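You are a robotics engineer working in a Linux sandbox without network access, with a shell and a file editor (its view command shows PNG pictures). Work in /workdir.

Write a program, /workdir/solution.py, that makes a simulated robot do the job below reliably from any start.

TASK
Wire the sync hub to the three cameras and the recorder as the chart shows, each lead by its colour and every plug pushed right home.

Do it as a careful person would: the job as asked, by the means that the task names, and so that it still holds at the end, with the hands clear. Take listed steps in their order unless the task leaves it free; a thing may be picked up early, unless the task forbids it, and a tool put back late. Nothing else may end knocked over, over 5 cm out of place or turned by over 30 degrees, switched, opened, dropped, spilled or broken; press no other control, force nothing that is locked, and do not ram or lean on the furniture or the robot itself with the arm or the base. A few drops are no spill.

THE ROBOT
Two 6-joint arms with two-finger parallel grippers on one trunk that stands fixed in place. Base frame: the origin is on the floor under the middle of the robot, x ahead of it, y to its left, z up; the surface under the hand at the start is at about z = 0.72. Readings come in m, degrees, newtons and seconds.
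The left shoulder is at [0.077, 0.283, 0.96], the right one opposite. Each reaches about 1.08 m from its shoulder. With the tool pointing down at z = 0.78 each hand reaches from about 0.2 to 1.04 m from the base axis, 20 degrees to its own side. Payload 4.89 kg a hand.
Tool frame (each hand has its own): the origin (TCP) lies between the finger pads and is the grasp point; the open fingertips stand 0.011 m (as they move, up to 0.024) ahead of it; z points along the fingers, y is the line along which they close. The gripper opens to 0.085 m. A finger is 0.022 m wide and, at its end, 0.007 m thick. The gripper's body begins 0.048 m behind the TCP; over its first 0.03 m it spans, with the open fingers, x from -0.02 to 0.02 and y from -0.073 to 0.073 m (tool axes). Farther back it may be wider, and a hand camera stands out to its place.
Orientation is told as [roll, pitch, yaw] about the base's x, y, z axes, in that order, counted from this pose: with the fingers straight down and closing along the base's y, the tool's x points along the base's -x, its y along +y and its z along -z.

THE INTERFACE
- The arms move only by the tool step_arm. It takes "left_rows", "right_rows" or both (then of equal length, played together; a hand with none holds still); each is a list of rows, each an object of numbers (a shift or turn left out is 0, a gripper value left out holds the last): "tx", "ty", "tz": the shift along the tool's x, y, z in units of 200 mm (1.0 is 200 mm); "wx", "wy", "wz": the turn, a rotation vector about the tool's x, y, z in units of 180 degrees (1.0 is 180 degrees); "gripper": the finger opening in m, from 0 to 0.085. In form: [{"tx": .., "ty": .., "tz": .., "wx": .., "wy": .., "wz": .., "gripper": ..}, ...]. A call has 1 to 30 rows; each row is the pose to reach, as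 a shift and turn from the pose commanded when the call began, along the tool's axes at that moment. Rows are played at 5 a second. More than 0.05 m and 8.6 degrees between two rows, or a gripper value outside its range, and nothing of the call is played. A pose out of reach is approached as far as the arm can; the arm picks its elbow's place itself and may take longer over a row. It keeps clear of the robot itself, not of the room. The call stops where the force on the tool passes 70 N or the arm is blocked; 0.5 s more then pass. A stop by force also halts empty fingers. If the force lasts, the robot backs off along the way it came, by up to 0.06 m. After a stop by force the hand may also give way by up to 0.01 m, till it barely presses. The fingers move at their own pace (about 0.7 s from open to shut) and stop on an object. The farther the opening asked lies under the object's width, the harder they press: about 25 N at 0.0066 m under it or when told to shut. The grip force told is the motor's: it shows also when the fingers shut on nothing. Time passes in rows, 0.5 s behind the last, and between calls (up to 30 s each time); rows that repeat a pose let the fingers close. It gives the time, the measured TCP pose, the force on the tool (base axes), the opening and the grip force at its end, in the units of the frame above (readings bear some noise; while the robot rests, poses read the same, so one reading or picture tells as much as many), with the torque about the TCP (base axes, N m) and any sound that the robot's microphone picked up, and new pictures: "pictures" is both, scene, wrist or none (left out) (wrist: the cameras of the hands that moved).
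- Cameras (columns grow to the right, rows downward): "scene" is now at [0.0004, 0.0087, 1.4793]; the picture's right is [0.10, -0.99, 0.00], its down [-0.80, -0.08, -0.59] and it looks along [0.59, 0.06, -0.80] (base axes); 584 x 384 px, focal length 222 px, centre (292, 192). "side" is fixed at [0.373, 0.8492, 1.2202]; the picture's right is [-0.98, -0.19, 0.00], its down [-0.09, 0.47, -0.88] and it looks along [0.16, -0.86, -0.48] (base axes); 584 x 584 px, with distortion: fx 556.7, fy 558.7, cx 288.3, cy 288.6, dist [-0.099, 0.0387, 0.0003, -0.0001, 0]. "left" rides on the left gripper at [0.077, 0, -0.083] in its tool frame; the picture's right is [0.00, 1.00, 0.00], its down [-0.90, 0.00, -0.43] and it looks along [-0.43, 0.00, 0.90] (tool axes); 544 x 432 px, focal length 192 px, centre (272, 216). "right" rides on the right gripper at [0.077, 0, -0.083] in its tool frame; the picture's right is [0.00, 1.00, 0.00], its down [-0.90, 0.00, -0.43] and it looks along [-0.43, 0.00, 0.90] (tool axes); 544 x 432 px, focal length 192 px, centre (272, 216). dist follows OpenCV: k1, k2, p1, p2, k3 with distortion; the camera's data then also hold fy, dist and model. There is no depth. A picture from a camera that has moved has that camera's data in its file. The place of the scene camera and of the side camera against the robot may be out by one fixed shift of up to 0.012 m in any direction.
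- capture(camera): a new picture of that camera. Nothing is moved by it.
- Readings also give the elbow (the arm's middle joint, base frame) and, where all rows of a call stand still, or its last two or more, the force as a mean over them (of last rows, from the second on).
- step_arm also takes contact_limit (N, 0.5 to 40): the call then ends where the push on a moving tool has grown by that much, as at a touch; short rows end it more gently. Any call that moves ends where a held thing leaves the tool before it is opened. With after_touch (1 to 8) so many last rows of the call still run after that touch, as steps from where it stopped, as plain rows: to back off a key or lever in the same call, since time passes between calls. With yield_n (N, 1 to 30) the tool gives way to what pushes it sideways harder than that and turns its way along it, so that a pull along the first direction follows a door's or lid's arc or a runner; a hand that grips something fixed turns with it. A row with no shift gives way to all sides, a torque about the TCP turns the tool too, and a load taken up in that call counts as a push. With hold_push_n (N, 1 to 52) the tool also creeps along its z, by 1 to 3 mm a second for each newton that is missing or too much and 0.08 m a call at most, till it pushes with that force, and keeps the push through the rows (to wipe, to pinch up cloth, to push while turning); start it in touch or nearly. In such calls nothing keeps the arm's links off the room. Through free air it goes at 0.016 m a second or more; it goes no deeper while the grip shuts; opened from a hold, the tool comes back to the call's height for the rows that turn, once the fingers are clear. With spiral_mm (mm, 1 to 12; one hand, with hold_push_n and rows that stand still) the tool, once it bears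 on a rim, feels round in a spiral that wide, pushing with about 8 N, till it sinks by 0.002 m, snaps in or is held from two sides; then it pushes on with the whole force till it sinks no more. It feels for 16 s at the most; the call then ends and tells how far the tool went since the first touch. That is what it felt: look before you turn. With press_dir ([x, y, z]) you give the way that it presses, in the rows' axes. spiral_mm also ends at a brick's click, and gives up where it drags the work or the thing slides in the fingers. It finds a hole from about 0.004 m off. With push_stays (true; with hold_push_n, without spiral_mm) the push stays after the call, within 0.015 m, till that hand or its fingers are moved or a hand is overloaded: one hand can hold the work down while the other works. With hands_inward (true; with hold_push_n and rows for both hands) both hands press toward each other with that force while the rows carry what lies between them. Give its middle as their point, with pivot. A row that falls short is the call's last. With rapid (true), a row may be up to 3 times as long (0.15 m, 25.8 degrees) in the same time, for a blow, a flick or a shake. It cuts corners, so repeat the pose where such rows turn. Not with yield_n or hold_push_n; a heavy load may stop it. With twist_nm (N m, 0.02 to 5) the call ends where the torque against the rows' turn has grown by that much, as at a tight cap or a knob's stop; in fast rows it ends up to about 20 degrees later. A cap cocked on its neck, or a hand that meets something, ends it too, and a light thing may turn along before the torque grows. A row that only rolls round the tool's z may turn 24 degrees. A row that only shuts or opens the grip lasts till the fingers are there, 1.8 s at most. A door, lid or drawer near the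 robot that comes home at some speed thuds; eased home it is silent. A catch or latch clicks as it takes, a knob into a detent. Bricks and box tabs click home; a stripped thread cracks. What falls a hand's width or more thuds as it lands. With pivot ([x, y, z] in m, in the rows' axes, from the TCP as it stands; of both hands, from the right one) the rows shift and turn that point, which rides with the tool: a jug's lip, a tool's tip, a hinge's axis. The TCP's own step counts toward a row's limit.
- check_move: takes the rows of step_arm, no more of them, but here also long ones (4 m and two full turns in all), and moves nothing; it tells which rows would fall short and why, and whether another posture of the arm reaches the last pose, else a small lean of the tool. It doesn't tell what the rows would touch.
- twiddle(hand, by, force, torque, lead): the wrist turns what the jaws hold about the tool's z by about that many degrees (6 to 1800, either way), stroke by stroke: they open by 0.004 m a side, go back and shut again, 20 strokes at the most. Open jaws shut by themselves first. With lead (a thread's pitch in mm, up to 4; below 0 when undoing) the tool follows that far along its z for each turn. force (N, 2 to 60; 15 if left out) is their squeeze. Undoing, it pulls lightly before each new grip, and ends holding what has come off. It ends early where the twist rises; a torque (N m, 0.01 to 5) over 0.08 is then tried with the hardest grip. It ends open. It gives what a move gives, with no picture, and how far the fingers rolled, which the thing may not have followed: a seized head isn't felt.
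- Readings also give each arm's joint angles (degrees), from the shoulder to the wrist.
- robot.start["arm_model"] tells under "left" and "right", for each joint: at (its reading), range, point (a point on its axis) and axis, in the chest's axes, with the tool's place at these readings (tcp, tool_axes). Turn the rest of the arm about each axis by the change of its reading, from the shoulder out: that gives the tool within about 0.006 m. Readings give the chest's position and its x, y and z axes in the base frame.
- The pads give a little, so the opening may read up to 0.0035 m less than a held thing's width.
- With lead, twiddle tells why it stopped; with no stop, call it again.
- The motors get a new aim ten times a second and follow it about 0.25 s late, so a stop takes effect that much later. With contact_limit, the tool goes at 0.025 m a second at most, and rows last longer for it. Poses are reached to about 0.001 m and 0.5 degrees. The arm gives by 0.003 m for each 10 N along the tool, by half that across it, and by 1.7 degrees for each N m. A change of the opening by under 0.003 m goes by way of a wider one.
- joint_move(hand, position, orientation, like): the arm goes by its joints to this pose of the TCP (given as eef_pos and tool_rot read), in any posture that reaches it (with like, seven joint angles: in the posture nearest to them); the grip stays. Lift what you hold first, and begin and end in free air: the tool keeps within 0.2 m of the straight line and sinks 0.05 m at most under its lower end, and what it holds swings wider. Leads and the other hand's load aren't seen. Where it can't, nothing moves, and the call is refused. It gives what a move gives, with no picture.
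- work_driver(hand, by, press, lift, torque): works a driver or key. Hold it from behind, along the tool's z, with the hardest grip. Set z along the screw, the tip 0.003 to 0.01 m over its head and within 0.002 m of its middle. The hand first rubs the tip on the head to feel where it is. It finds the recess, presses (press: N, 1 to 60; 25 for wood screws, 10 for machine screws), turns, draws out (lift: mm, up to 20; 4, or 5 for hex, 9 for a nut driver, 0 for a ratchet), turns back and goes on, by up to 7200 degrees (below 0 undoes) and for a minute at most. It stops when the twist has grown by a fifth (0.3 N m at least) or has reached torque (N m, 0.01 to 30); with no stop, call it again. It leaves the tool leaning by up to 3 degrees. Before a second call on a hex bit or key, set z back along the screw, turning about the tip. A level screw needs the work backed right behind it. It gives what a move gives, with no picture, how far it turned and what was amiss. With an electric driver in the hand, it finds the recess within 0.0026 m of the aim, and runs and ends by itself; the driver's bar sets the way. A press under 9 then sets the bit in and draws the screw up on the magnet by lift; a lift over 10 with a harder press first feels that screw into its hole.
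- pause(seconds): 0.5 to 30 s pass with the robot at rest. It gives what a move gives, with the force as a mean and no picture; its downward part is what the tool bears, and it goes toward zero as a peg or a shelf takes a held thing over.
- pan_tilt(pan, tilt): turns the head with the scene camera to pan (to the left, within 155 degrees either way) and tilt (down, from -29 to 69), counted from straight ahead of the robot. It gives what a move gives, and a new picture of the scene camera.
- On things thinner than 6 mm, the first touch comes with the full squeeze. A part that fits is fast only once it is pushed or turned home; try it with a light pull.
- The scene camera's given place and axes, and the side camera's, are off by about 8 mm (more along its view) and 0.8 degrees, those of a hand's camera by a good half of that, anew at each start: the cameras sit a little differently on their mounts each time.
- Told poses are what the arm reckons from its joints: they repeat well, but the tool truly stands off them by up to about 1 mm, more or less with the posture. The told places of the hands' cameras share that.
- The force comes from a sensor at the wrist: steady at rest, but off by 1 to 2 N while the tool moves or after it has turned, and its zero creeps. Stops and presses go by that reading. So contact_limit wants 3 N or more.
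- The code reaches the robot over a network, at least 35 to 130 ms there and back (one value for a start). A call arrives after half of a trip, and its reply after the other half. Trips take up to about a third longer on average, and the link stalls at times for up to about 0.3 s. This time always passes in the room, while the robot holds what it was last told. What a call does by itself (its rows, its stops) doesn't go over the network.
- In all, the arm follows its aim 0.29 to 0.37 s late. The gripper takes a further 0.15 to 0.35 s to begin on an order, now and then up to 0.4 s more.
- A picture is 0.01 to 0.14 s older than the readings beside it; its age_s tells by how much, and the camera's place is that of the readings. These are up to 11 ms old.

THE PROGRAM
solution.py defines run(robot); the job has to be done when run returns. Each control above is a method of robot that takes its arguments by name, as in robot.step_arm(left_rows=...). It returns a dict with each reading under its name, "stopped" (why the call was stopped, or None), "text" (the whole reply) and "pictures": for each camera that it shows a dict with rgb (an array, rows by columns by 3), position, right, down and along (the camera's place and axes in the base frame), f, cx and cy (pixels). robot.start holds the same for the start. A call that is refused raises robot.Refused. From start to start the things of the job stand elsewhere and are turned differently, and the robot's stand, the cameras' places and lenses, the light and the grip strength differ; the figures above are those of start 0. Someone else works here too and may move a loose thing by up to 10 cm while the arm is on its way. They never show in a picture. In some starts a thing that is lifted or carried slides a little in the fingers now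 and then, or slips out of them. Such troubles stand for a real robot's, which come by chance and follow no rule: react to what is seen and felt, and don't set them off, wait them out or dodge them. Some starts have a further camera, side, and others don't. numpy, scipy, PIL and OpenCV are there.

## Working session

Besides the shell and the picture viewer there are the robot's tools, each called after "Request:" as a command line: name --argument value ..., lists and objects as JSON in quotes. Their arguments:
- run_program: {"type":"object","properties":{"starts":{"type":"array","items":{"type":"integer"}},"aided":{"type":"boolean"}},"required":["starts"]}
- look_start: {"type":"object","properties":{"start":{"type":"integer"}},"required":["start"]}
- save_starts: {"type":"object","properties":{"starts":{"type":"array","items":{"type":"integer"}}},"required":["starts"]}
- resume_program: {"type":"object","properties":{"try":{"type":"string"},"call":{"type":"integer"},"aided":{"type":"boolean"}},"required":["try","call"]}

Start 0 reads:
time: 0.0
left_eef_pos: [0.6596, 0.3598, 1.0562]
left_tool_rot: [0.0, -0.1, 0.1]
left_contact_force: [0.0, 0.0, 0.0]
left_ft_torque: [0.0, 0.0, 0.0]
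left_grip_width: 0.0853
left_grip_force: 0.0
left_joint angles: [-7.1, 13.9, 0.0, 87.0, 101.0, 90.0, -7.1]
left_elbow: [0.162, 0.4261, 1.3719]
right_eef_pos: [0.5164, -0.2179, 1.0333]
right_tool_rot: [0.0, -0.1, 0.1]
right_contact_force: [0.0, 0.0, 0.0]
right_ft_torque: [0.0, 0.0, 0.0]
right_grip_width: 0.0853
right_grip_force: 0.0
right_joint angles: [8.3, 0.6, 0.0, 105.7, 106.4, 90.0, 8.3]
right_elbow: [0.0629, -0.4121, 1.3849]
chest position: [0.0001, 0.0, 0.96]
chest axes: [[1.0, 0.0, 0.0], [0.0, 1.0, 0.0], [0.0, 0.0, 1.0]]
head pan, tilt: [5.8, 53.6]
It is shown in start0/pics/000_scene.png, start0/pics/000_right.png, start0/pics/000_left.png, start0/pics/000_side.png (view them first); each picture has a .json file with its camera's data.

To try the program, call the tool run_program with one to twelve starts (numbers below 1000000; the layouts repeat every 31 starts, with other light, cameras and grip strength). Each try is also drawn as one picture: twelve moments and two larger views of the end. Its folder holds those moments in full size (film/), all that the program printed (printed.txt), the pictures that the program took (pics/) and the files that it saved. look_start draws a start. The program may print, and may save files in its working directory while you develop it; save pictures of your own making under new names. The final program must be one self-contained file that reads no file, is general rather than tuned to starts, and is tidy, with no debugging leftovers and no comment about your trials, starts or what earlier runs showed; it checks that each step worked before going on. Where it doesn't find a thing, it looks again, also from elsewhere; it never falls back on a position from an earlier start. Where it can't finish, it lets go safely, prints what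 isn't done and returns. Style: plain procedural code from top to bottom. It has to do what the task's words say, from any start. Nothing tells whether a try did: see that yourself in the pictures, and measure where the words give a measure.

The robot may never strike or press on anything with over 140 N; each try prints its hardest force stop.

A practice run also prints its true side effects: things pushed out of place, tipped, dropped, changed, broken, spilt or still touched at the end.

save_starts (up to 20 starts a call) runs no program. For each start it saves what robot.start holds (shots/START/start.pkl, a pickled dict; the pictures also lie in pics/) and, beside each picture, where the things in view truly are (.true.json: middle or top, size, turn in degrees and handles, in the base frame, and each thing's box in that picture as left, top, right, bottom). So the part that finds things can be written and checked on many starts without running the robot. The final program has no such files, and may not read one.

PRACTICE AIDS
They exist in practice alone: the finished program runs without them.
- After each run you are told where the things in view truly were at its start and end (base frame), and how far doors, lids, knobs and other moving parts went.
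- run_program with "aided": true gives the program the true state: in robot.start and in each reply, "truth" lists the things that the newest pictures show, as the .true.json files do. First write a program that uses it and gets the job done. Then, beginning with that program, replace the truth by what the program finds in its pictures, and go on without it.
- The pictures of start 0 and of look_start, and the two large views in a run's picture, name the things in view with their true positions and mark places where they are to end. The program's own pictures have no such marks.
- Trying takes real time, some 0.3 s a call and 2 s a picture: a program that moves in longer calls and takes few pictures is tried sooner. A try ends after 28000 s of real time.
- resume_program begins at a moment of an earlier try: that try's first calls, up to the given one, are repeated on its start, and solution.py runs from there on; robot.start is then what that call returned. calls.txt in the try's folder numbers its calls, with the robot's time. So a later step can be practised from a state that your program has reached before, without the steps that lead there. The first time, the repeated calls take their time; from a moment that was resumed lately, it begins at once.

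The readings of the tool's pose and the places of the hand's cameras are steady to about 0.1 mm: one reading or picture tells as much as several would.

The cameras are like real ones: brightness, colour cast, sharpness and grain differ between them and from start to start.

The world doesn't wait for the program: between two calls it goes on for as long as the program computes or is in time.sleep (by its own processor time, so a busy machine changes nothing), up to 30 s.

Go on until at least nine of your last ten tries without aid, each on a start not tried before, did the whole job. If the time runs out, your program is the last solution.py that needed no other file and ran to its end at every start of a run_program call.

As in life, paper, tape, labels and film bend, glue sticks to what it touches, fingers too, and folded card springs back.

```bash
cd /workdir; ls -laR . | head -60; for f in start0/pics/*.json; do echo $f; cat $f; echo; done; nproc; free -g
```

```text
.:
total 16
drwxr-xr-x  4 agent agent 4096 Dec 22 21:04 .
drwxr-xr-x 22 root  root  4096 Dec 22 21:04 ..
drwxr-xr-x  2 agent agent 4096 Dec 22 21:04 pics
drwxr-xr-x  3 agent agent 4096 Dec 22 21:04 start0

./pics:
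total 8
drwxr-xr-x 2 agent agent 4096 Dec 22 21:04 .
drwxr-xr-x 4 agent agent 4096 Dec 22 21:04 ..

./start0:
total 12
drwxr-xr-x 3 agent agent 4096 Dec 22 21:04 .
drwxr-xr-x 4 agent agent 4096 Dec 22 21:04 ..
drwxr-xr-x 2 agent agent 4096 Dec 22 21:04 pics

./start0/pics:
total 1472
drwxr-xr-x 2 agent agent   4096 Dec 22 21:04 .
drwxr-xr-x 3 agent agent   4096 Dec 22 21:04 ..
-rw-r--r-- 1 agent agent    194 Jan  1  1970 000_left.json
-rw-r--r-- 1 agent agent 333553 Jan  1  1970 000_left.png
-rw-r--r-- 1 agent agent    196 Jan  1  1970 000_right.json
-rw-r--r-- 1 agent agent 324032 Jan  1  1970 000_right.png
-rw-r--r-- 1 agent agent    197 Jan  1  1970 000_scene.json
-rw-r--r-- 1 agent agent 359815 Jan  1  1970 000_scene.png
-rw-r--r-- 1 agent agent    274 Jan  1  1970 000_side.json
-rw-r--r-- 1 agent agent 457070 Jan  1  1970 000_side.png
start0/pics/000_left.json
{"position": [0.5822, 0.3595, 1.1386], "right": [-0.0027, 1.0, -0.0008], "down": [0.9023, 0.0028, 0.431], "along": [0.431, 0.0004, -0.9023], "f": 192.3, "cx": 272.0, "cy": 216.0, "age_s": 0.118}
start0/pics/000_right.json
{"position": [0.4387, -0.2176, 1.1156], "right": [-0.0024, 1.0, -0.0001], "down": [0.9022, 0.0022, 0.4312], "along": [0.4312, 0.0009, -0.9022], "f": 192.3, "cx": 272.0, "cy": 216.0, "age_s": 0.09}
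start0/pics/000_scene.json
{"position": [0.0004, 0.0087, 1.4793], "right": [0.1003, -0.995, 0.0], "down": [-0.8008, -0.0807, -0.5935], "along": [0.5905, 0.0595, -0.8049], "f": 222.3, "cx": 292.0, "cy": 192.0, "age_s": 0.108}
start0/pics/000_side.json
{"position": [0.373, 0.8492, 1.2202], "right": [-0.9826, -0.186, 0.0], "down": [-0.0893, 0.4721, -0.877], "along": [0.1631, -0.8617, -0.4804], "f": 556.7, "cx": 288.3, "cy": 288.6, "fy": 558.7, "dist": [-0.099, 0.0387, 0.0003, -0.0001, 0], "model": "radial", "age_s": 0.114}
2
               total        used        free      shared  buff/cache   available
Mem:               3           0           3           0           0           3
Swap:              0           0           0
```

View /workdir/start0/pics/000_scene.png

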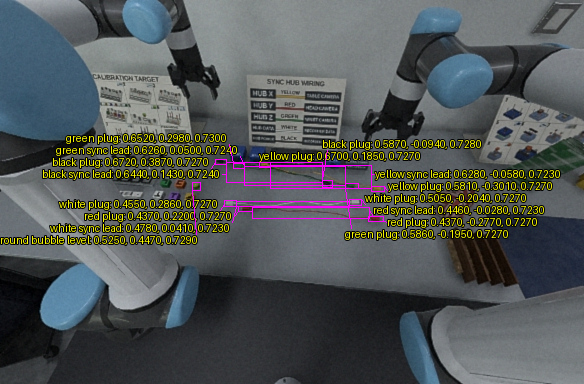

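View /workdir/start0/pics/000_right.png

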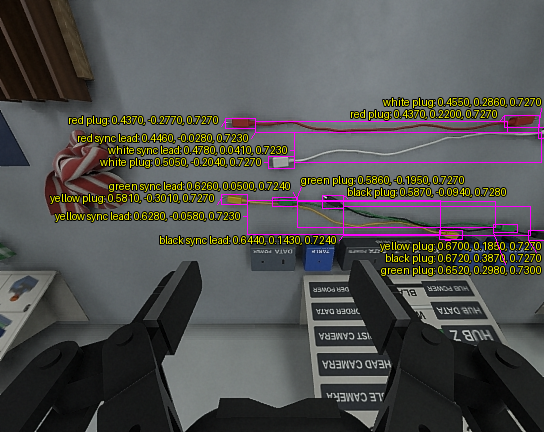

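View /workdir/start0/pics/000_left.png

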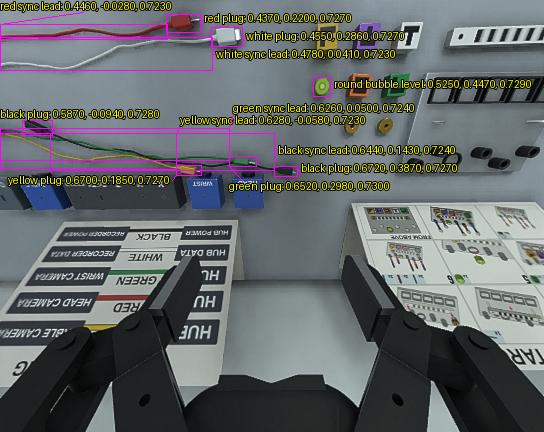

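View /workdir/start0/pics/000_side.png

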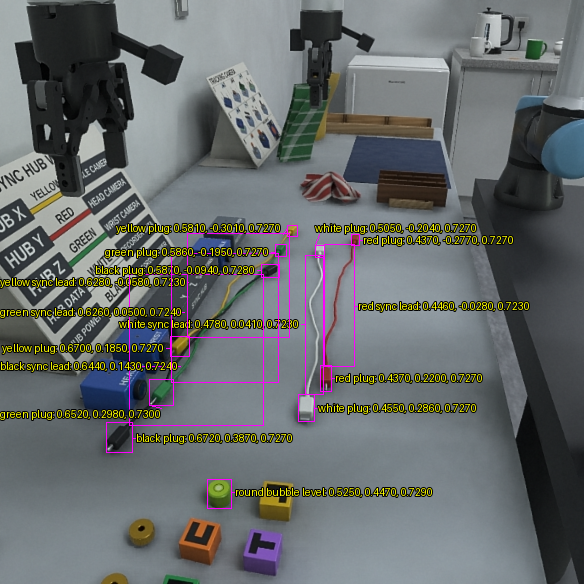

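Request:
save_starts --starts '[0,1,2,3,4,5,6,7,8,9,10,11,12,13,14,15]'

```text
shots/0: start.pkl, pics/000_scene.true.json, pics/000_right.true.json, pics/000_left.true.json, pics/000_side.true.json
shots/1: start.pkl, pics/000_scene.true.json, pics/000_right.true.json, pics/000_left.true.json, pics/000_side.true.json
shots/2: start.pkl, pics/000_scene.true.json, pics/000_right.true.json, pics/000_left.true.json, pics/000_side.true.json
shots/3: start.pkl, pics/000_scene.true.json, pics/000_right.true.json, pics/000_left.true.json, pics/000_side.true.json
shots/4: start.pkl, pics/000_scene.true.json, pics/000_right.true.json, pics/000_left.true.json, pics/000_side.true.json
shots/5: start.pkl, pics/000_scene.true.json, pics/000_right.true.json, pics/000_left.true.json, pics/000_side.true.json
shots/6: start.pkl, pics/000_scene.true.json, pics/000_right.true.json, pics/000_left.true.json, pics/000_side.true.json
shots/7: start.pkl, pics/000_scene.true.json, pics/000_right.true.json, pics/000_left.true.json, pics/000_side.true.json
shots/8: start.pkl, pics/000_scene.true.json, pics/000_right.true.json, pics/000_left.true.json, pics/000_side.true.json
shots/9: start.pkl, pics/000_scene.true.json, pics/000_right.true.json, pics/000_left.true.json, pics/000_side.true.json
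shots/10: start.pkl, pics/000_scene.true.json, pics/000_right.true.json, pics/000_left.true.json, pics/000_side.true.json
shots/11: start.pkl, pics/000_scene.true.json, pics/000_right.true.json, pics/000_left.true.json, pics/000_side.true.json
shots/12: start.pkl, pics/000_scene.true.json, pics/000_right.true.json, pics/000_left.true.json, pics/000_side.true.json
shots/13: start.pkl, pics/000_scene.true.json, pics/000_right.true.json, pics/000_left.true.json, pics/000_side.true.json
shots/14: start.pkl, pics/000_scene.true.json, pics/000_right.true.json, pics/000_left.true.json, pics/000_side.true.json
shots/15: start.pkl, pics/000_scene.true.json, pics/000_right.true.json, pics/000_left.true.json, pics/000_side.true.json
```

Request:
save_starts --starts '[16,17,18,19,20,21,22,23,24,25,26,27,28,29,30]'

```text
shots/16: start.pkl, pics/000_scene.true.json, pics/000_right.true.json, pics/000_left.true.json, pics/000_side.true.json
shots/17: start.pkl, pics/000_scene.true.json, pics/000_right.true.json, pics/000_left.true.json, pics/000_side.true.json
shots/18: start.pkl, pics/000_scene.true.json, pics/000_right.true.json, pics/000_left.true.json, pics/000_side.true.json
shots/19: start.pkl, pics/000_scene.true.json, pics/000_right.true.json, pics/000_left.true.json, pics/000_side.true.json
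shots/20: start.pkl, pics/000_scene.true.json, pics/000_right.true.json, pics/000_left.true.json, pics/000_side.true.json
shots/21: start.pkl, pics/000_scene.true.json, pics/000_right.true.json, pics/000_left.true.json, pics/000_side.true.json
shots/22: start.pkl, pics/000_scene.true.json, pics/000_right.true.json, pics/000_left.true.json, pics/000_side.true.json
shots/23: start.pkl, pics/000_scene.true.json, pics/000_right.true.json, pics/000_left.true.json, pics/000_side.true.json
shots/24: start.pkl, pics/000_scene.true.json, pics/000_right.true.json, pics/000_left.true.json, pics/000_side.true.json
shots/25: start.pkl, pics/000_scene.true.json, pics/000_right.true.json, pics/000_left.true.json, pics/000_side.true.json
shots/26: start.pkl, pics/000_scene.true.json, pics/000_right.true.json, pics/000_left.true.json, pics/000_side.true.json
shots/27: start.pkl, pics/000_scene.true.json, pics/000_right.true.json, pics/000_left.true.json, pics/000_side.true.json
shots/28: start.pkl, pics/000_scene.true.json, pics/000_right.true.json, pics/000_left.true.json, pics/000_side.true.json
shots/29: start.pkl, pics/000_scene.true.json, pics/000_right.true.json, pics/000_left.true.json, pics/000_side.true.json
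shots/30: start.pkl, pics/000_scene.true.json, pics/000_right.true.json, pics/000_left.true.json, pics/000_side.true.json
```

```bash
cd /workdir; ls -R shots/0; cat shots/0/pics/000_scene.true.json; echo; python3 -c "
import pickle
d=pickle.load(open('shots/0/start.pkl','rb'))
for k,v in d.items():
    if k=='pictures':
        for c,p in v.items(): print(c,{a:(b if a!='rgb' else b.shape) for a,b in p.items()})
    else: print(k,':',v)
"; python3 --version; pip list 2>/dev/null
```

```text
shots/0:
pics
start.pkl

shots/0/pics:
000_left.json
000_left.png
000_left.true.json
000_right.json
000_right.png
000_right.true.json
000_scene.json
000_scene.png
000_scene.true.json
000_side.json
000_side.png
000_side.true.json
{"time_s": 0.0, "things": [{"name": "red sync lead", "centre": [0.446, -0.028, 0.723], "corners": [[0.441, 0.196, 0.727], [0.441, 0.196, 0.727], [0.438, -0.252, 0.727], [0.438, -0.252, 0.727]], "top_z": 0.727, "box": [252, 207, 369, 218]}, {"name": "red plug", "centre": [0.437, 0.22, 0.727], "size": [0.015, 0.015, 0.054], "yaw": 8.0, "tilt": 90, "foot_top_z": [0.72, 0.735], "box": [238, 206, 252, 211]}, {"name": "red plug", "centre": [0.437, -0.277, 0.727], "size": [0.015, 0.015, 0.054], "yaw": 178.0, "tilt": 90, "foot_top_z": [0.72, 0.735], "box": [368, 216, 383, 221]}, {"name": "white sync lead", "centre": [0.478, 0.041, 0.723], "corners": [[0.457, 0.264, 0.727], [0.457, 0.264, 0.727], [0.503, -0.181, 0.727], [0.503, -0.181, 0.727]], "top_z": 0.727, "box": [236, 201, 349, 206]}, {"name": "white plug", "centre": [0.455, 0.286, 0.727], "size": [0.019, 0.015, 0.049], "yaw": 5.0, "tilt": 90, "foot_top_z": [0.72, 0.735], "box": [224, 200, 236, 206]}, {"name": "white plug", "centre": [0.505, -0.204, 0.727], "size": [0.019, 0.015, 0.049], "yaw": -174.0, "tilt": 90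, "foot_top_z": [0.72, 0.735], "box": [349, 199, 361, 205]}, {"name": "yellow sync lead", "centre": [0.628, -0.058, 0.723], "corners": [[0.665, 0.161, 0.727], [0.585, -0.276, 0.727], [0.585, -0.276, 0.727], [0.665, 0.161, 0.727]], "top_z": 0.727, "box": [270, 165, 371, 188]}, {"name": "yellow plug", "centre": [0.67, 0.185, 0.727], "size": [0.015, 0.015, 0.054], "yaw": -12.0, "tilt": 90, "foot_top_z": [0.72, 0.735], "box": [259, 162, 270, 167]}, {"name": "yellow plug", "centre": [0.581, -0.301, 0.727], "size": [0.015, 0.015, 0.054], "yaw": 171.0, "tilt": 90, "foot_top_z": [0.72, 0.735], "box": [371, 186, 384, 191]}, {"name": "black sync lead", "centre": [0.644, 0.143, 0.724], "corners": [[0.669, 0.365, 0.727], [0.597, -0.074, 0.728], [0.597, -0.074, 0.728], [0.669, 0.365, 0.727]], "top_z": 0.728, "box": [226, 162, 322, 182]}, {"name": "black plug", "centre": [0.672, 0.387, 0.727], "size": [0.015, 0.015, 0.05], "yaw": -9.0, "tilt": 90, "foot_top_z": [0.72, 0.735], "box": [215, 159, 226, 164]}, {"name": "black plug", "centre": [0.587, -0.094, 0.728], "size": [0.015, 0.015, 0.05], "yaw": 153.0, "tilt": 89, "foot_top_z": [0.72, 0.736], "box": [322, 180, 332, 187]}, {"name": "green sync lead", "centre": [0.626, 0.05, 0.724], "corners": [[0.649, 0.274, 0.73], [0.589, -0.17, 0.728], [0.589, -0.17, 0.728], [0.649, 0.274, 0.73]], "top_z": 0.73, "box": [244, 166, 345, 185]}, {"name": "green plug", "centre": [0.652, 0.298, 0.73], "size": [0.015, 0.015, 0.054], "yaw": -9.0, "tilt": 92, "foot_top_z": [0.72, 0.741], "box": [233, 163, 244, 168]}, {"name": "green plug", "centre": [0.586, -0.195, 0.727], "size": [0.015, 0.015, 0.054], "yaw": 173.0, "tilt": 90, "foot_top_z": [0.72, 0.735], "box": [345, 183, 358, 188]}, {"name": "round bubble level", "centre": [0.525, 0.447, 0.729], "size":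 [0.026, 0.026, 0.018], "yaw": 0.0, "tilt": 0, "foot_top_z": [0.72, 0.738], "box": [192, 182, 200, 190]}]}
stopped : None
text : time: 0.0
left_eef_pos: [0.6596, 0.3598, 1.0562]
left_tool_rot: [0.0, -0.1, 0.1]
left_contact_force: [0.0, 0.0, 0.0]
left_ft_torque: [0.0, 0.0, 0.0]
left_grip_width: 0.0853
left_grip_force: 0.0
left_joint angles: [-7.1, 13.9, 0.0, 87.0, 101.0, 90.0, -7.1]
left_elbow: [0.162, 0.4261, 1.3719]
right_eef_pos: [0.5164, -0.2179, 1.0333]
right_tool_rot: [0.0, -0.1, 0.1]
right_contact_force: [0.0, 0.0, 0.0]
right_ft_torque: [0.0, 0.0, 0.0]
right_grip_width: 0.0853
right_grip_force: 0.0
right_joint angles: [8.3, 0.6, 0.0, 105.7, 106.4, 90.0, 8.3]
right_elbow: [0.0629, -0.4121, 1.3849]
chest position: [0.0001, 0.0, 0.96]
chest axes: [[1.0, 0.0, 0.0], [0.0, 1.0, 0.0], [0.0, 0.0, 1.0]]
head pan, tilt: [5.8, 53.6]
time : 0.0
left_eef_pos : [0.6596, 0.3598, 1.0562]
left_tool_rot : [0.0, -0.1, 0.1]
left_contact_force : [0.0, 0.0, 0.0]
left_ft_torque : [0.0, 0.0, 0.0]
left_grip_width : 0.0853
left_grip_force : 0.0
left_joint angles : [-7.1, 13.9, 0.0, 87.0, 101.0, 90.0, -7.1]
left_elbow : [0.162, 0.4261, 1.3719]
right_eef_pos : [0.5164, -0.2179, 1.0333]
right_tool_rot : [0.0, -0.1, 0.1]
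right_contact_force : [0.0, 0.0, 0.0]
right_ft_torque : [0.0, 0.0, 0.0]
right_grip_width : 0.0853
right_grip_force : 0.0
right_joint angles : [8.3, 0.6, 0.0, 105.7, 106.4, 90.0, 8.3]
right_elbow : [0.0629, -0.4121, 1.3849]
chest position : [0.0001, 0.0, 0.96]
chest axes : [[1.0, 0.0, 0.0], [0.0, 1.0, 0.0], [0.0, 0.0, 1.0]]
head pan, tilt : [5.8, 53.6]
scene {'position': array([4.0000e-04, 8.7000e-03, 1.4793e+00]), 'right': array([ 0.1003, -0.995 ,  0.    ]), 'down': array([-0.8008, -0.0807, -0.5935]), 'along': array([ 0.5905,  0.0595, -0.8049]), 'f': 222.3, 'cx': 292.0, 'cy': 192.0, 'age_s': 0.108, 'rgb': (384, 584, 3)}
right {'position': array([ 0.4387, -0.2176,  1.1156]), 'right': array([-2.4e-03,  1.0e+00, -1.0e-04]), 'down': array([0.9022, 0.0022, 0.4312]), 'along': array([ 4.312e-01,  9.000e-04, -9.022e-01]), 'f': 192.3, 'cx': 272.0, 'cy': 216.0, 'age_s': 0.09, 'rgb': (432, 544, 3)}
left {'position': array([0.5822, 0.3595, 1.1386]), 'right': array([-2.7e-03,  1.0e+00, -8.0e-04]), 'down': array([0.9023, 0.0028, 0.431 ]), 'along': array([ 4.310e-01,  4.000e-04, -9.023e-01]), 'f': 192.3, 'cx': 272.0, 'cy': 216.0, 'age_s': 0.118, 'rgb': (432, 544, 3)}
side {'position': array([0.373 , 0.8492, 1.2202]), 'right': array([-0.9826, -0.186 ,  0.    ]), 'down': array([-0.0893,  0.4721, -0.877 ]), 'along': array([ 0.1631, -0.8617, -0.4804]), 'f': 556.7, 'cx': 288.3, 'cy': 288.6, 'fy': 558.7, 'dist': array([-0.099 ,  0.0387,  0.0003, -0.0001,  0.    ]), 'model': 'radial', 'age_s': 0.114, 'rgb': (584, 584, 3)}
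arm_model : {'left': {'at': [-7.14, 13.93, 0.0, 86.99, 101.0, 89.95, -7.05], 'range': [[-170.0, 170.0], [-95.0, 112.0], [0.0, 0.0], [2.0, 164.0], [-66.0, 273.0], [-170.0, 170.0], [-175.0, 175.0]], 'point': [[0.06, 0.42, 0.0], [0.0772, 0.2831, 0.0], [0.0772, 0.2831, 0.0], [0.1624, 0.4258, 0.4125], [0.5443, 0.4736, 0.3382], [0.5601, 0.3476, 0.3382], [0.6595, 0.36, 0.2384]], 'axis': [[0.0, 0.0, -1.0], [-0.1243, 0.9922, 0.0], [0.0, 0.0, 0.0], [-0.1243, 0.9922, 0.0], [0.1243, -0.9922, 0.0], [0.9922, 0.1243, 0.0014], [-0.0015, 0.0007, 1.0]], 'slides': [False, False, False, False, False, False, False], 'tcp': [0.6597, 0.3599, 0.0963], 'tool_axes': [[-1.0, -0.0015, -0.0015], [-0.0015, 1.0, -0.0007], [0.0015, -0.0007, -1.0]]}, 'right': {'at': [8.33, 0.57, 0.0, 105.71, 106.36, 90.01, 8.28], 'range': [[-170.0, 170.0], [-95.0, 112.0], [0.0, 0.0], [2.0, 164.0], [-66.0, 273.0], [-170.0, 170.0], [-175.0, 175.0]], 'point': [[0.06, -0.42, 0.0], [0.04, -0.2835, 0.0], [0.04, -0.2835, 0.0], [0.0632, -0.4125, 0.425], [0.4355, -0.3579, 0.3151], [0.4171, -0.2323, 0.3151], [0.5162, -0.2178, 0.2153]], 'axis': [[0.0, 0.0, 1.0], [-0.1449, 0.9894, 0.0], [0.0, 0.0, 0.0], [-0.1449, 0.9894, 0.0], [0.1449, -0.9894, 0.0], [-0.9894, -0.1449, -0.0016], [0.0016, 0.0001, -1.0]], 'slides': [False, False, False, False, False, False, False], 'tcp': [0.5164, -0.2178, 0.0732], 'tool_axes': [[-1.0, -0.0009, -0.0016], [-0.0009, 1.0, 0.0001], [0.0016, 0.0001, -1.0]]}}
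Python 3.13.15
```

```bash
cd /workdir; python3 -c "
import cv2, scipy, numpy, PIL; print(cv2.__version__, scipy.__version__, numpy.__version__, PIL.__version__)"; python3 -c "import matplotlib" ; python3 -c "import torch"; python3 -c "import mujoco"; python3 -c "import skimage"; which gcc g++ cc; fc-list | head
mkdir -p tools v
cat > tools/up.py <<'E'
import sys,cv2
# up.py file out scale [x0 y0 x1 y1]
im=cv2.imread(sys.argv[1]); s=float(sys.argv[3])
if len(sys.argv)>4:
    x0,y0,x1,y1=map(int,sys.argv[4:8]); im=im[y0:y1,x0:x1]
cv2.imwrite(sys.argv[2],cv2.resize(im,None,fx=s,fy=s,interpolation=cv2.INTER_CUBIC))
E
python3 tools/up.py shots/0/pics/000_scene.png v/a.png 6 190 60 420 240
python3 tools/up.py shots/0/pics/000_side.png v/b.png 2
python3 tools/up.py shots/0/pics/000_right.png v/c.png 2.5
```

```text
4.12.0 1.16.1 2.3.5 12.3.0Traceback (most recent call last):
  File "<string>", line 1, in <module>
    import matplotlib
ModuleNotFoundError: No module named 'matplotlib'
Traceback (most recent call last):
  File "<string>", line 1, in <module>
    import torch
ModuleNotFoundError: No module named 'torch'
Traceback (most recent call last):
  File "<string>", line 1, in <module>
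    import skimage
ModuleNotFoundError: No module named 'skimage'
which: no gcc in (/usr/local/sbin:/usr/local/bin:/usr/sbin:/usr/bin:/sbin:/bin)
which: no g++ in (/usr/local/sbin:/usr/local/bin:/usr/sbin:/usr/bin:/sbin:/bin)
which: no cc in (/usr/local/sbin:/usr/local/bin:/usr/sbin:/usr/bin:/sbin:/bin)
bash: fc-list: command not found
```

View /workdir/v/a.png

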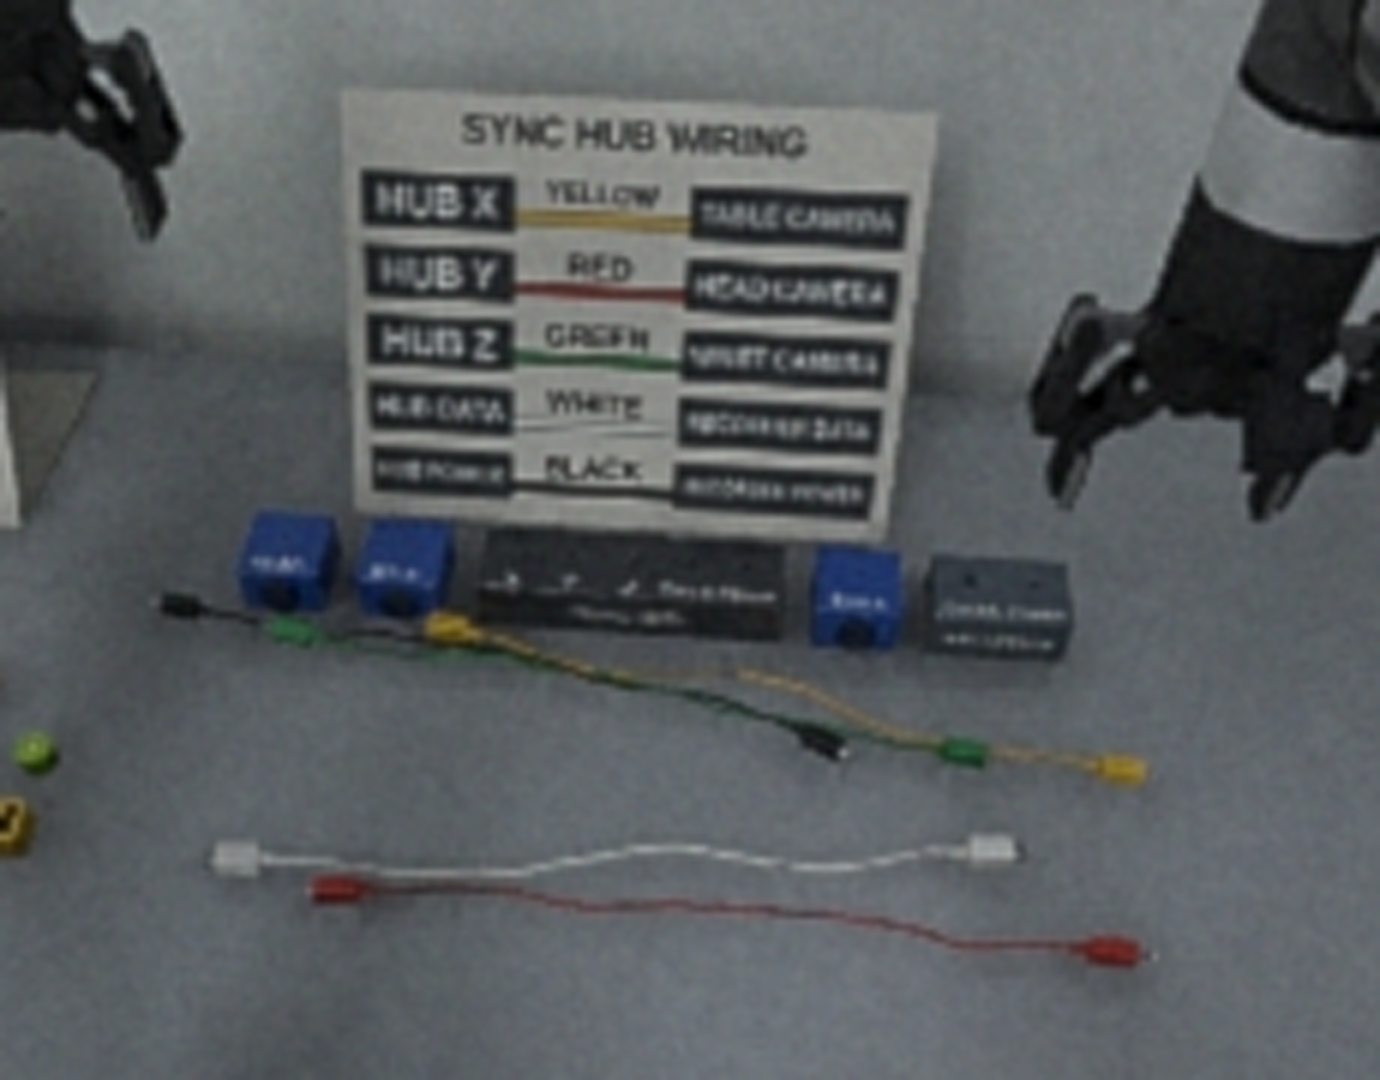

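View /workdir/v/b.png

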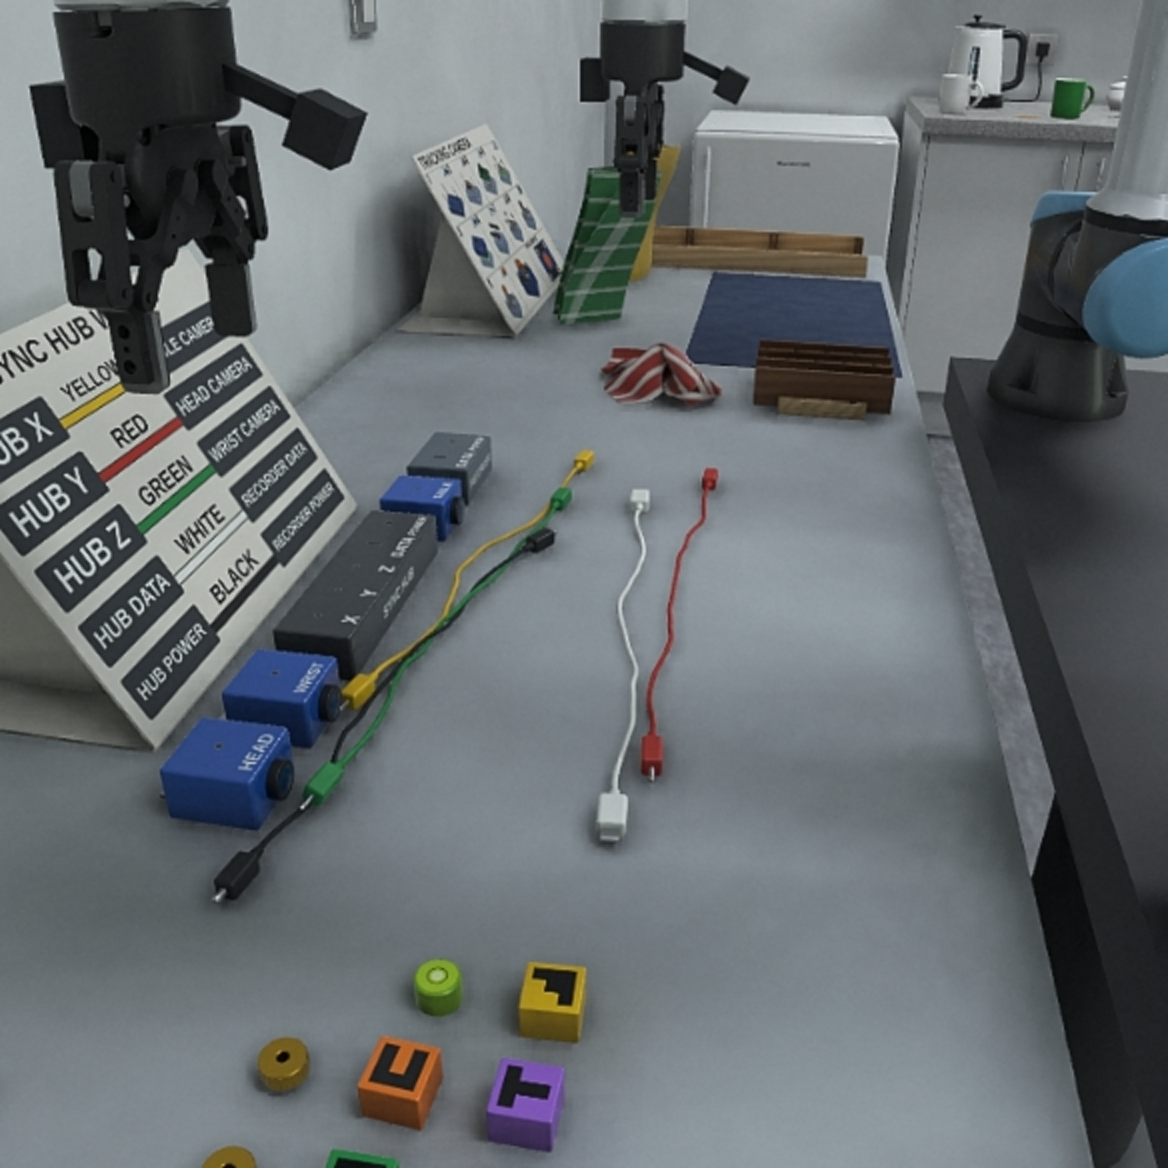

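View /workdir/v/c.png

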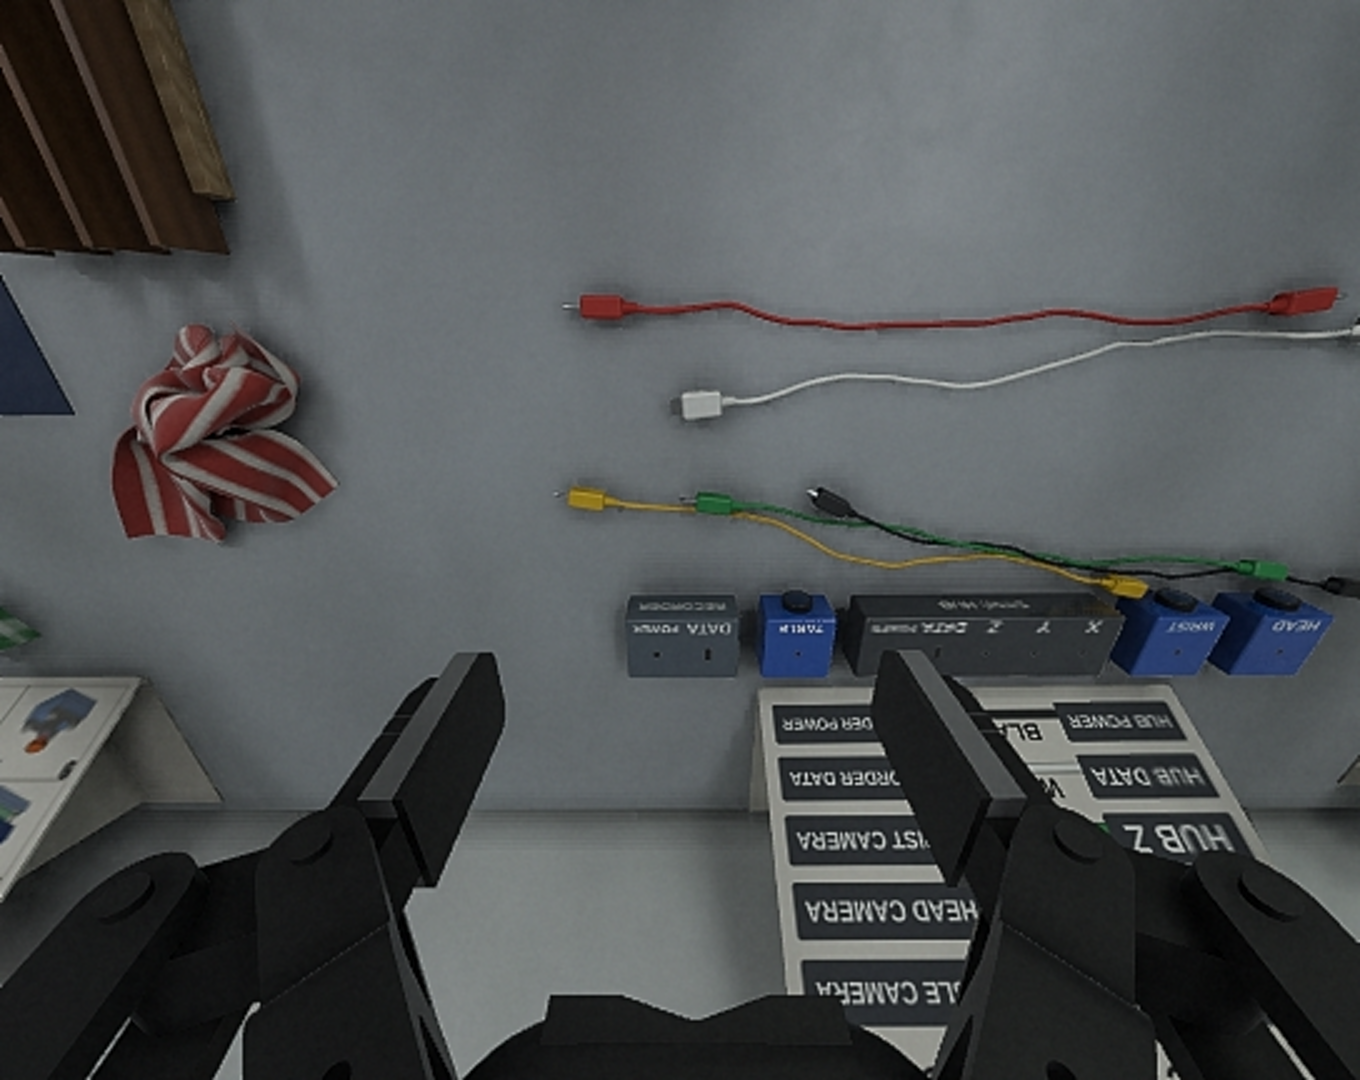

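```bash
cd /workdir; cat > tools/mont.py <<'E'
import cv2,numpy as np,pickle,json,sys
def proj(c,p):
    d=np.array(p)-c['position']; z=d@c['along']
    return np.array([c['cx']+c['f']*(d@c['right'])/z,c['cy']+c['f']*(d@c['down'])/z])
for k,rng in enumerate([range(0,12),range(12,24),range(24,31)]):
    ims=[]
    for s in rng:
        d=pickle.load(open(f'shots/{s}/start.pkl','rb'));c=d['pictures']['scene']
        u,v=proj(c,[0.68,0.03,0.74]).astype(int)
        im=cv2.copyMakeBorder(c['rgb'][:,:,::-1].copy(),200,200,200,200,0)[v+200-90:v+200+80,u+200-125:u+200+125]
        im=cv2.resize(im,None,fx=2.2,fy=2.2,interpolation=cv2.INTER_CUBIC)
        cv2.putText(im,str(s),(5,25),0,0.9,(0,255,255),2)
        ims.append(im)
    while len(ims)%3: ims.append(ims[0]*0)
    cv2.imwrite(f'v/m{k}.png',np.vstack([np.hstack(ims[i:i+3]) for i in range(0,len(ims),3)]))
E
python3 tools/mont.py
python3 - <<'E'
import pickle,json,numpy as np
for s in range(31):
    d=pickle.load(open(f'/workdir/shots/{s}/start.pkl','rb'))
    print(s,list(d['pictures']),d['chest position'],d['chest axes'][0],d['left_eef_pos'],d['right_eef_pos'],d['head pan, tilt'],d['pictures']['left']['f'],d['pictures']['right']['f'],d['pictures']['scene']['f'],d['pictures']['left']['rgb'].shape)
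E
```

```text
0 ['scene', 'right', 'left', 'side'] [0.0001, 0.0, 0.96] [1.0, 0.0, 0.0] [0.6596, 0.3598, 1.0562] [0.5164, -0.2179, 1.0333] [5.8, 53.6] 192.3 192.3 222.3 (432, 544, 3)
1 ['scene', 'right', 'left', 'side'] [-0.0002, -0.0, 0.96] [1.0, 0.0, 0.0] [0.5206, 0.3099, 1.0324] [0.5434, -0.1353, 1.0139] [2.8, 50.2] 192.3 192.3 249.2 (432, 544, 3)
2 ['scene', 'right', 'left', 'side'] [0.0002, 0.0001, 0.9601] [1.0, 0.0, 0.0] [0.646, 0.0322, 0.9717] [0.5481, -0.4034, 1.0241] [-11.1, 45.8] 192.3 192.3 271.2 (432, 544, 3)
3 ['scene', 'right', 'left', 'side'] [-0.0, 0.0, 0.96] [1.0, 0.0, 0.0] [0.7042, 0.3473, 1.0354] [0.6571, -0.29, 1.0586] [-0.8, 49.1] 192.3 192.3 298.8 (432, 544, 3)
4 ['scene', 'right', 'left', 'side'] [-0.0001, -0.0003, 0.96] [1.0, 0.0, 0.0] [0.5333, 0.1723, 1.0769] [0.5232, -0.2009, 1.0495] [-2.1, 50.2] 192.3 192.3 297.0 (432, 544, 3)
5 ['scene', 'right', 'left', 'side'] [-0.0, -0.0, 0.9599] [1.0, 0.0, 0.0] [0.6469, 0.2715, 0.9854] [0.6813, -0.2983, 1.0124] [3.2, 50.9] 192.3 192.3 268.2 (432, 544, 3)
6 ['scene', 'right', 'left', 'side'] [-0.0, 0.0, 0.9599] [1.0, 0.0, 0.0] [0.5727, 0.3461, 0.998] [0.5984, -0.1129, 1.0043] [2.9, 53.4] 192.3 192.3 250.1 (432, 544, 3)
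7 ['scene', 'right', 'left', 'side'] [-0.0001, -0.0001, 0.9598] [1.0, 0.0, 0.0] [0.5601, 0.0213, 1.0522] [0.5071, -0.4327, 1.0676] [-15.6, 45.5] 192.3 192.3 220.9 (432, 544, 3)
8 ['scene', 'right', 'left', 'side'] [0.0, 0.0001, 0.96] [1.0, 0.0, 0.0] [0.5601, 0.0235, 1.0297] [0.5505, -0.3679, 1.0505] [-11.6, 46.2] 192.3 192.3 238.8 (432, 544, 3)
9 ['scene', 'right', 'left', 'side'] [0.0002, 0.0003, 0.9602] [1.0, 0.0, 0.0] [0.613, 0.3245, 1.0356] [0.5283, -0.1889, 0.9901] [1.3, 49.6] 192.3 192.3 240.3 (432, 544, 3)
10 ['scene', 'right', 'left', 'side'] [0.0, -0.0002, 0.9601] [1.0, 0.0, 0.0] [0.6317, 0.3982, 1.0608] [0.6935, -0.2748, 1.0241] [4.8, 51.9] 192.3 192.3 285.6 (432, 544, 3)
11 ['scene', 'right', 'left', 'side'] [0.0001, -0.0001, 0.9599] [1.0, 0.0, 0.0] [0.6404, 0.3472, 1.0505] [0.7002, -0.3018, 0.9971] [5.8, 50.4] 192.3 192.3 268.9 (432, 544, 3)
12 ['scene', 'right', 'left', 'side'] [0.0001, -0.0, 0.96] [1.0, 0.0, 0.0] [0.6212, 0.2246, 1.013] [0.7031, -0.2974, 1.0331] [0.0, 49.0] 192.3 192.3 243.2 (432, 544, 3)
13 ['scene', 'right', 'left', 'side'] [-0.0002, -0.0001, 0.9601] [1.0, 0.0, 0.0] [0.5524, 0.0954, 0.9997] [0.5017, -0.3934, 1.0013] [-12.9, 46.4] 192.3 192.3 283.2 (432, 544, 3)
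14 ['scene', 'right', 'left', 'side'] [-0.0, -0.0001, 0.96] [1.0, 0.0, 0.0] [0.5323, 0.287, 1.032] [0.5538, -0.2302, 1.0022] [-6.7, 54.5] 192.3 192.3 269.2 (432, 544, 3)
15 ['scene', 'right', 'left', 'side'] [-0.0001, 0.0001, 0.96] [1.0, 0.0, 0.0] [0.592, 0.4194, 1.042] [0.6221, -0.223, 1.0627] [3.6, 49.4] 192.3 192.3 232.7 (432, 544, 3)
16 ['scene', 'right', 'left', 'side'] [-0.0001, -0.0001, 0.96] [1.0, 0.0, 0.0] [0.5601, -0.0082, 1.0668] [0.5559, -0.574, 1.0361] [-25.0, 46.3] 192.3 192.3 267.7 (432, 544, 3)
17 ['scene', 'right', 'left', 'side'] [0.0, 0.0002, 0.9599] [1.0, 0.0, 0.0] [0.6341, 0.3171, 1.058] [0.6222, -0.1467, 1.0687] [5.8, 50.4] 192.3 192.3 220.2 (432, 544, 3)
18 ['scene', 'right', 'left', 'side'] [0.0002, -0.0001, 0.96] [1.0, 0.0, 0.0] [0.6207, 0.2266, 1.0667] [0.5538, -0.2927, 1.0699] [-3.5, 52.0] 192.3 192.3 258.4 (432, 544, 3)
19 ['scene', 'right', 'left', 'side'] [-0.0, -0.0001, 0.96] [1.0, 0.0, 0.0] [0.5383, 0.3364, 1.0092] [0.531, -0.1817, 1.0486] [-3.5, 51.9] 192.3 192.3 217.7 (432, 544, 3)
20 ['scene', 'right', 'left', 'side'] [-0.0002, -0.0003, 0.9601] [1.0, 0.0, 0.0] [0.621, 0.4318, 0.9722] [0.55, -0.1088, 0.9877] [6.3, 50.0] 192.3 192.3 248.6 (432, 544, 3)
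21 ['scene', 'right', 'left', 'side'] [0.0, -0.0001, 0.9601] [1.0, 0.0, 0.0] [0.5204, 0.2069, 1.0263] [0.7077, -0.2544, 1.009] [0.8, 50.4] 192.3 192.3 285.5 (432, 544, 3)
22 ['scene', 'right', 'left', 'side'] [0.0001, -0.0, 0.9598] [1.0, 0.0, 0.0] [0.5829, 0.2656, 1.0091] [0.5273, -0.1898, 1.0696] [3.5, 50.5] 192.3 192.3 255.1 (432, 544, 3)
23 ['scene', 'right', 'left', 'side'] [0.0001, 0.0, 0.9601] [1.0, 0.0, 0.0] [0.5603, 0.017, 1.0714] [0.5867, -0.5315, 1.0727] [-16.2, 45.5] 192.3 192.3 280.3 (432, 544, 3)
24 ['scene', 'right', 'left', 'side'] [0.0001, -0.0001, 0.96] [1.0, 0.0, 0.0] [0.5206, 0.208, 1.0134] [0.6497, -0.2329, 1.0749] [0.0, 50.1] 192.3 192.3 275.6 (432, 544, 3)
25 ['scene', 'right', 'left', 'side'] [0.0002, -0.0001, 0.96] [1.0, 0.0, 0.0] [0.5823, 0.3509, 1.0787] [0.6318, -0.1723, 1.0557] [-2.2, 50.8] 192.3 192.3 290.1 (432, 544, 3)
26 ['scene', 'right', 'left', 'side'] [0.0002, 0.0002, 0.9601] [1.0, 0.0, 0.0] [0.5271, 0.191, 1.0438] [0.6333, -0.2714, 1.0441] [-4.1, 51.7] 192.3 192.3 256.7 (432, 544, 3)
27 ['scene', 'right', 'left', 'side'] [0.0, 0.0002, 0.96] [1.0, 0.0, 0.0] [0.5497, 0.109, 1.0132] [0.5581, -0.3852, 1.0629] [-6.4, 47.2] 192.3 192.3 223.1 (432, 544, 3)
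28 ['scene', 'right', 'left', 'side'] [0.0001, 0.0001, 0.9601] [1.0, 0.0, 0.0] [0.5877, 0.4099, 1.0419] [0.5286, -0.1863, 0.9837] [-2.1, 52.0] 192.3 192.3 221.3 (432, 544, 3)
29 ['scene', 'right', 'left', 'side'] [0.0001, 0.0001, 0.96] [1.0, 0.0, 0.0] [0.6799, 0.251, 1.0434] [0.5877, -0.3019, 1.0079] [-3.3, 50.7] 192.3 192.3 249.3 (432, 544, 3)
30 ['scene', 'right', 'left', 'side'] [0.0001, 0.0, 0.96] [1.0, 0.0, 0.0] [0.5287, 0.3488, 1.0619] [0.5927, -0.1066, 0.9809] [10.8, 53.1] 192.3 192.3 224.4 (432, 544, 3)
```

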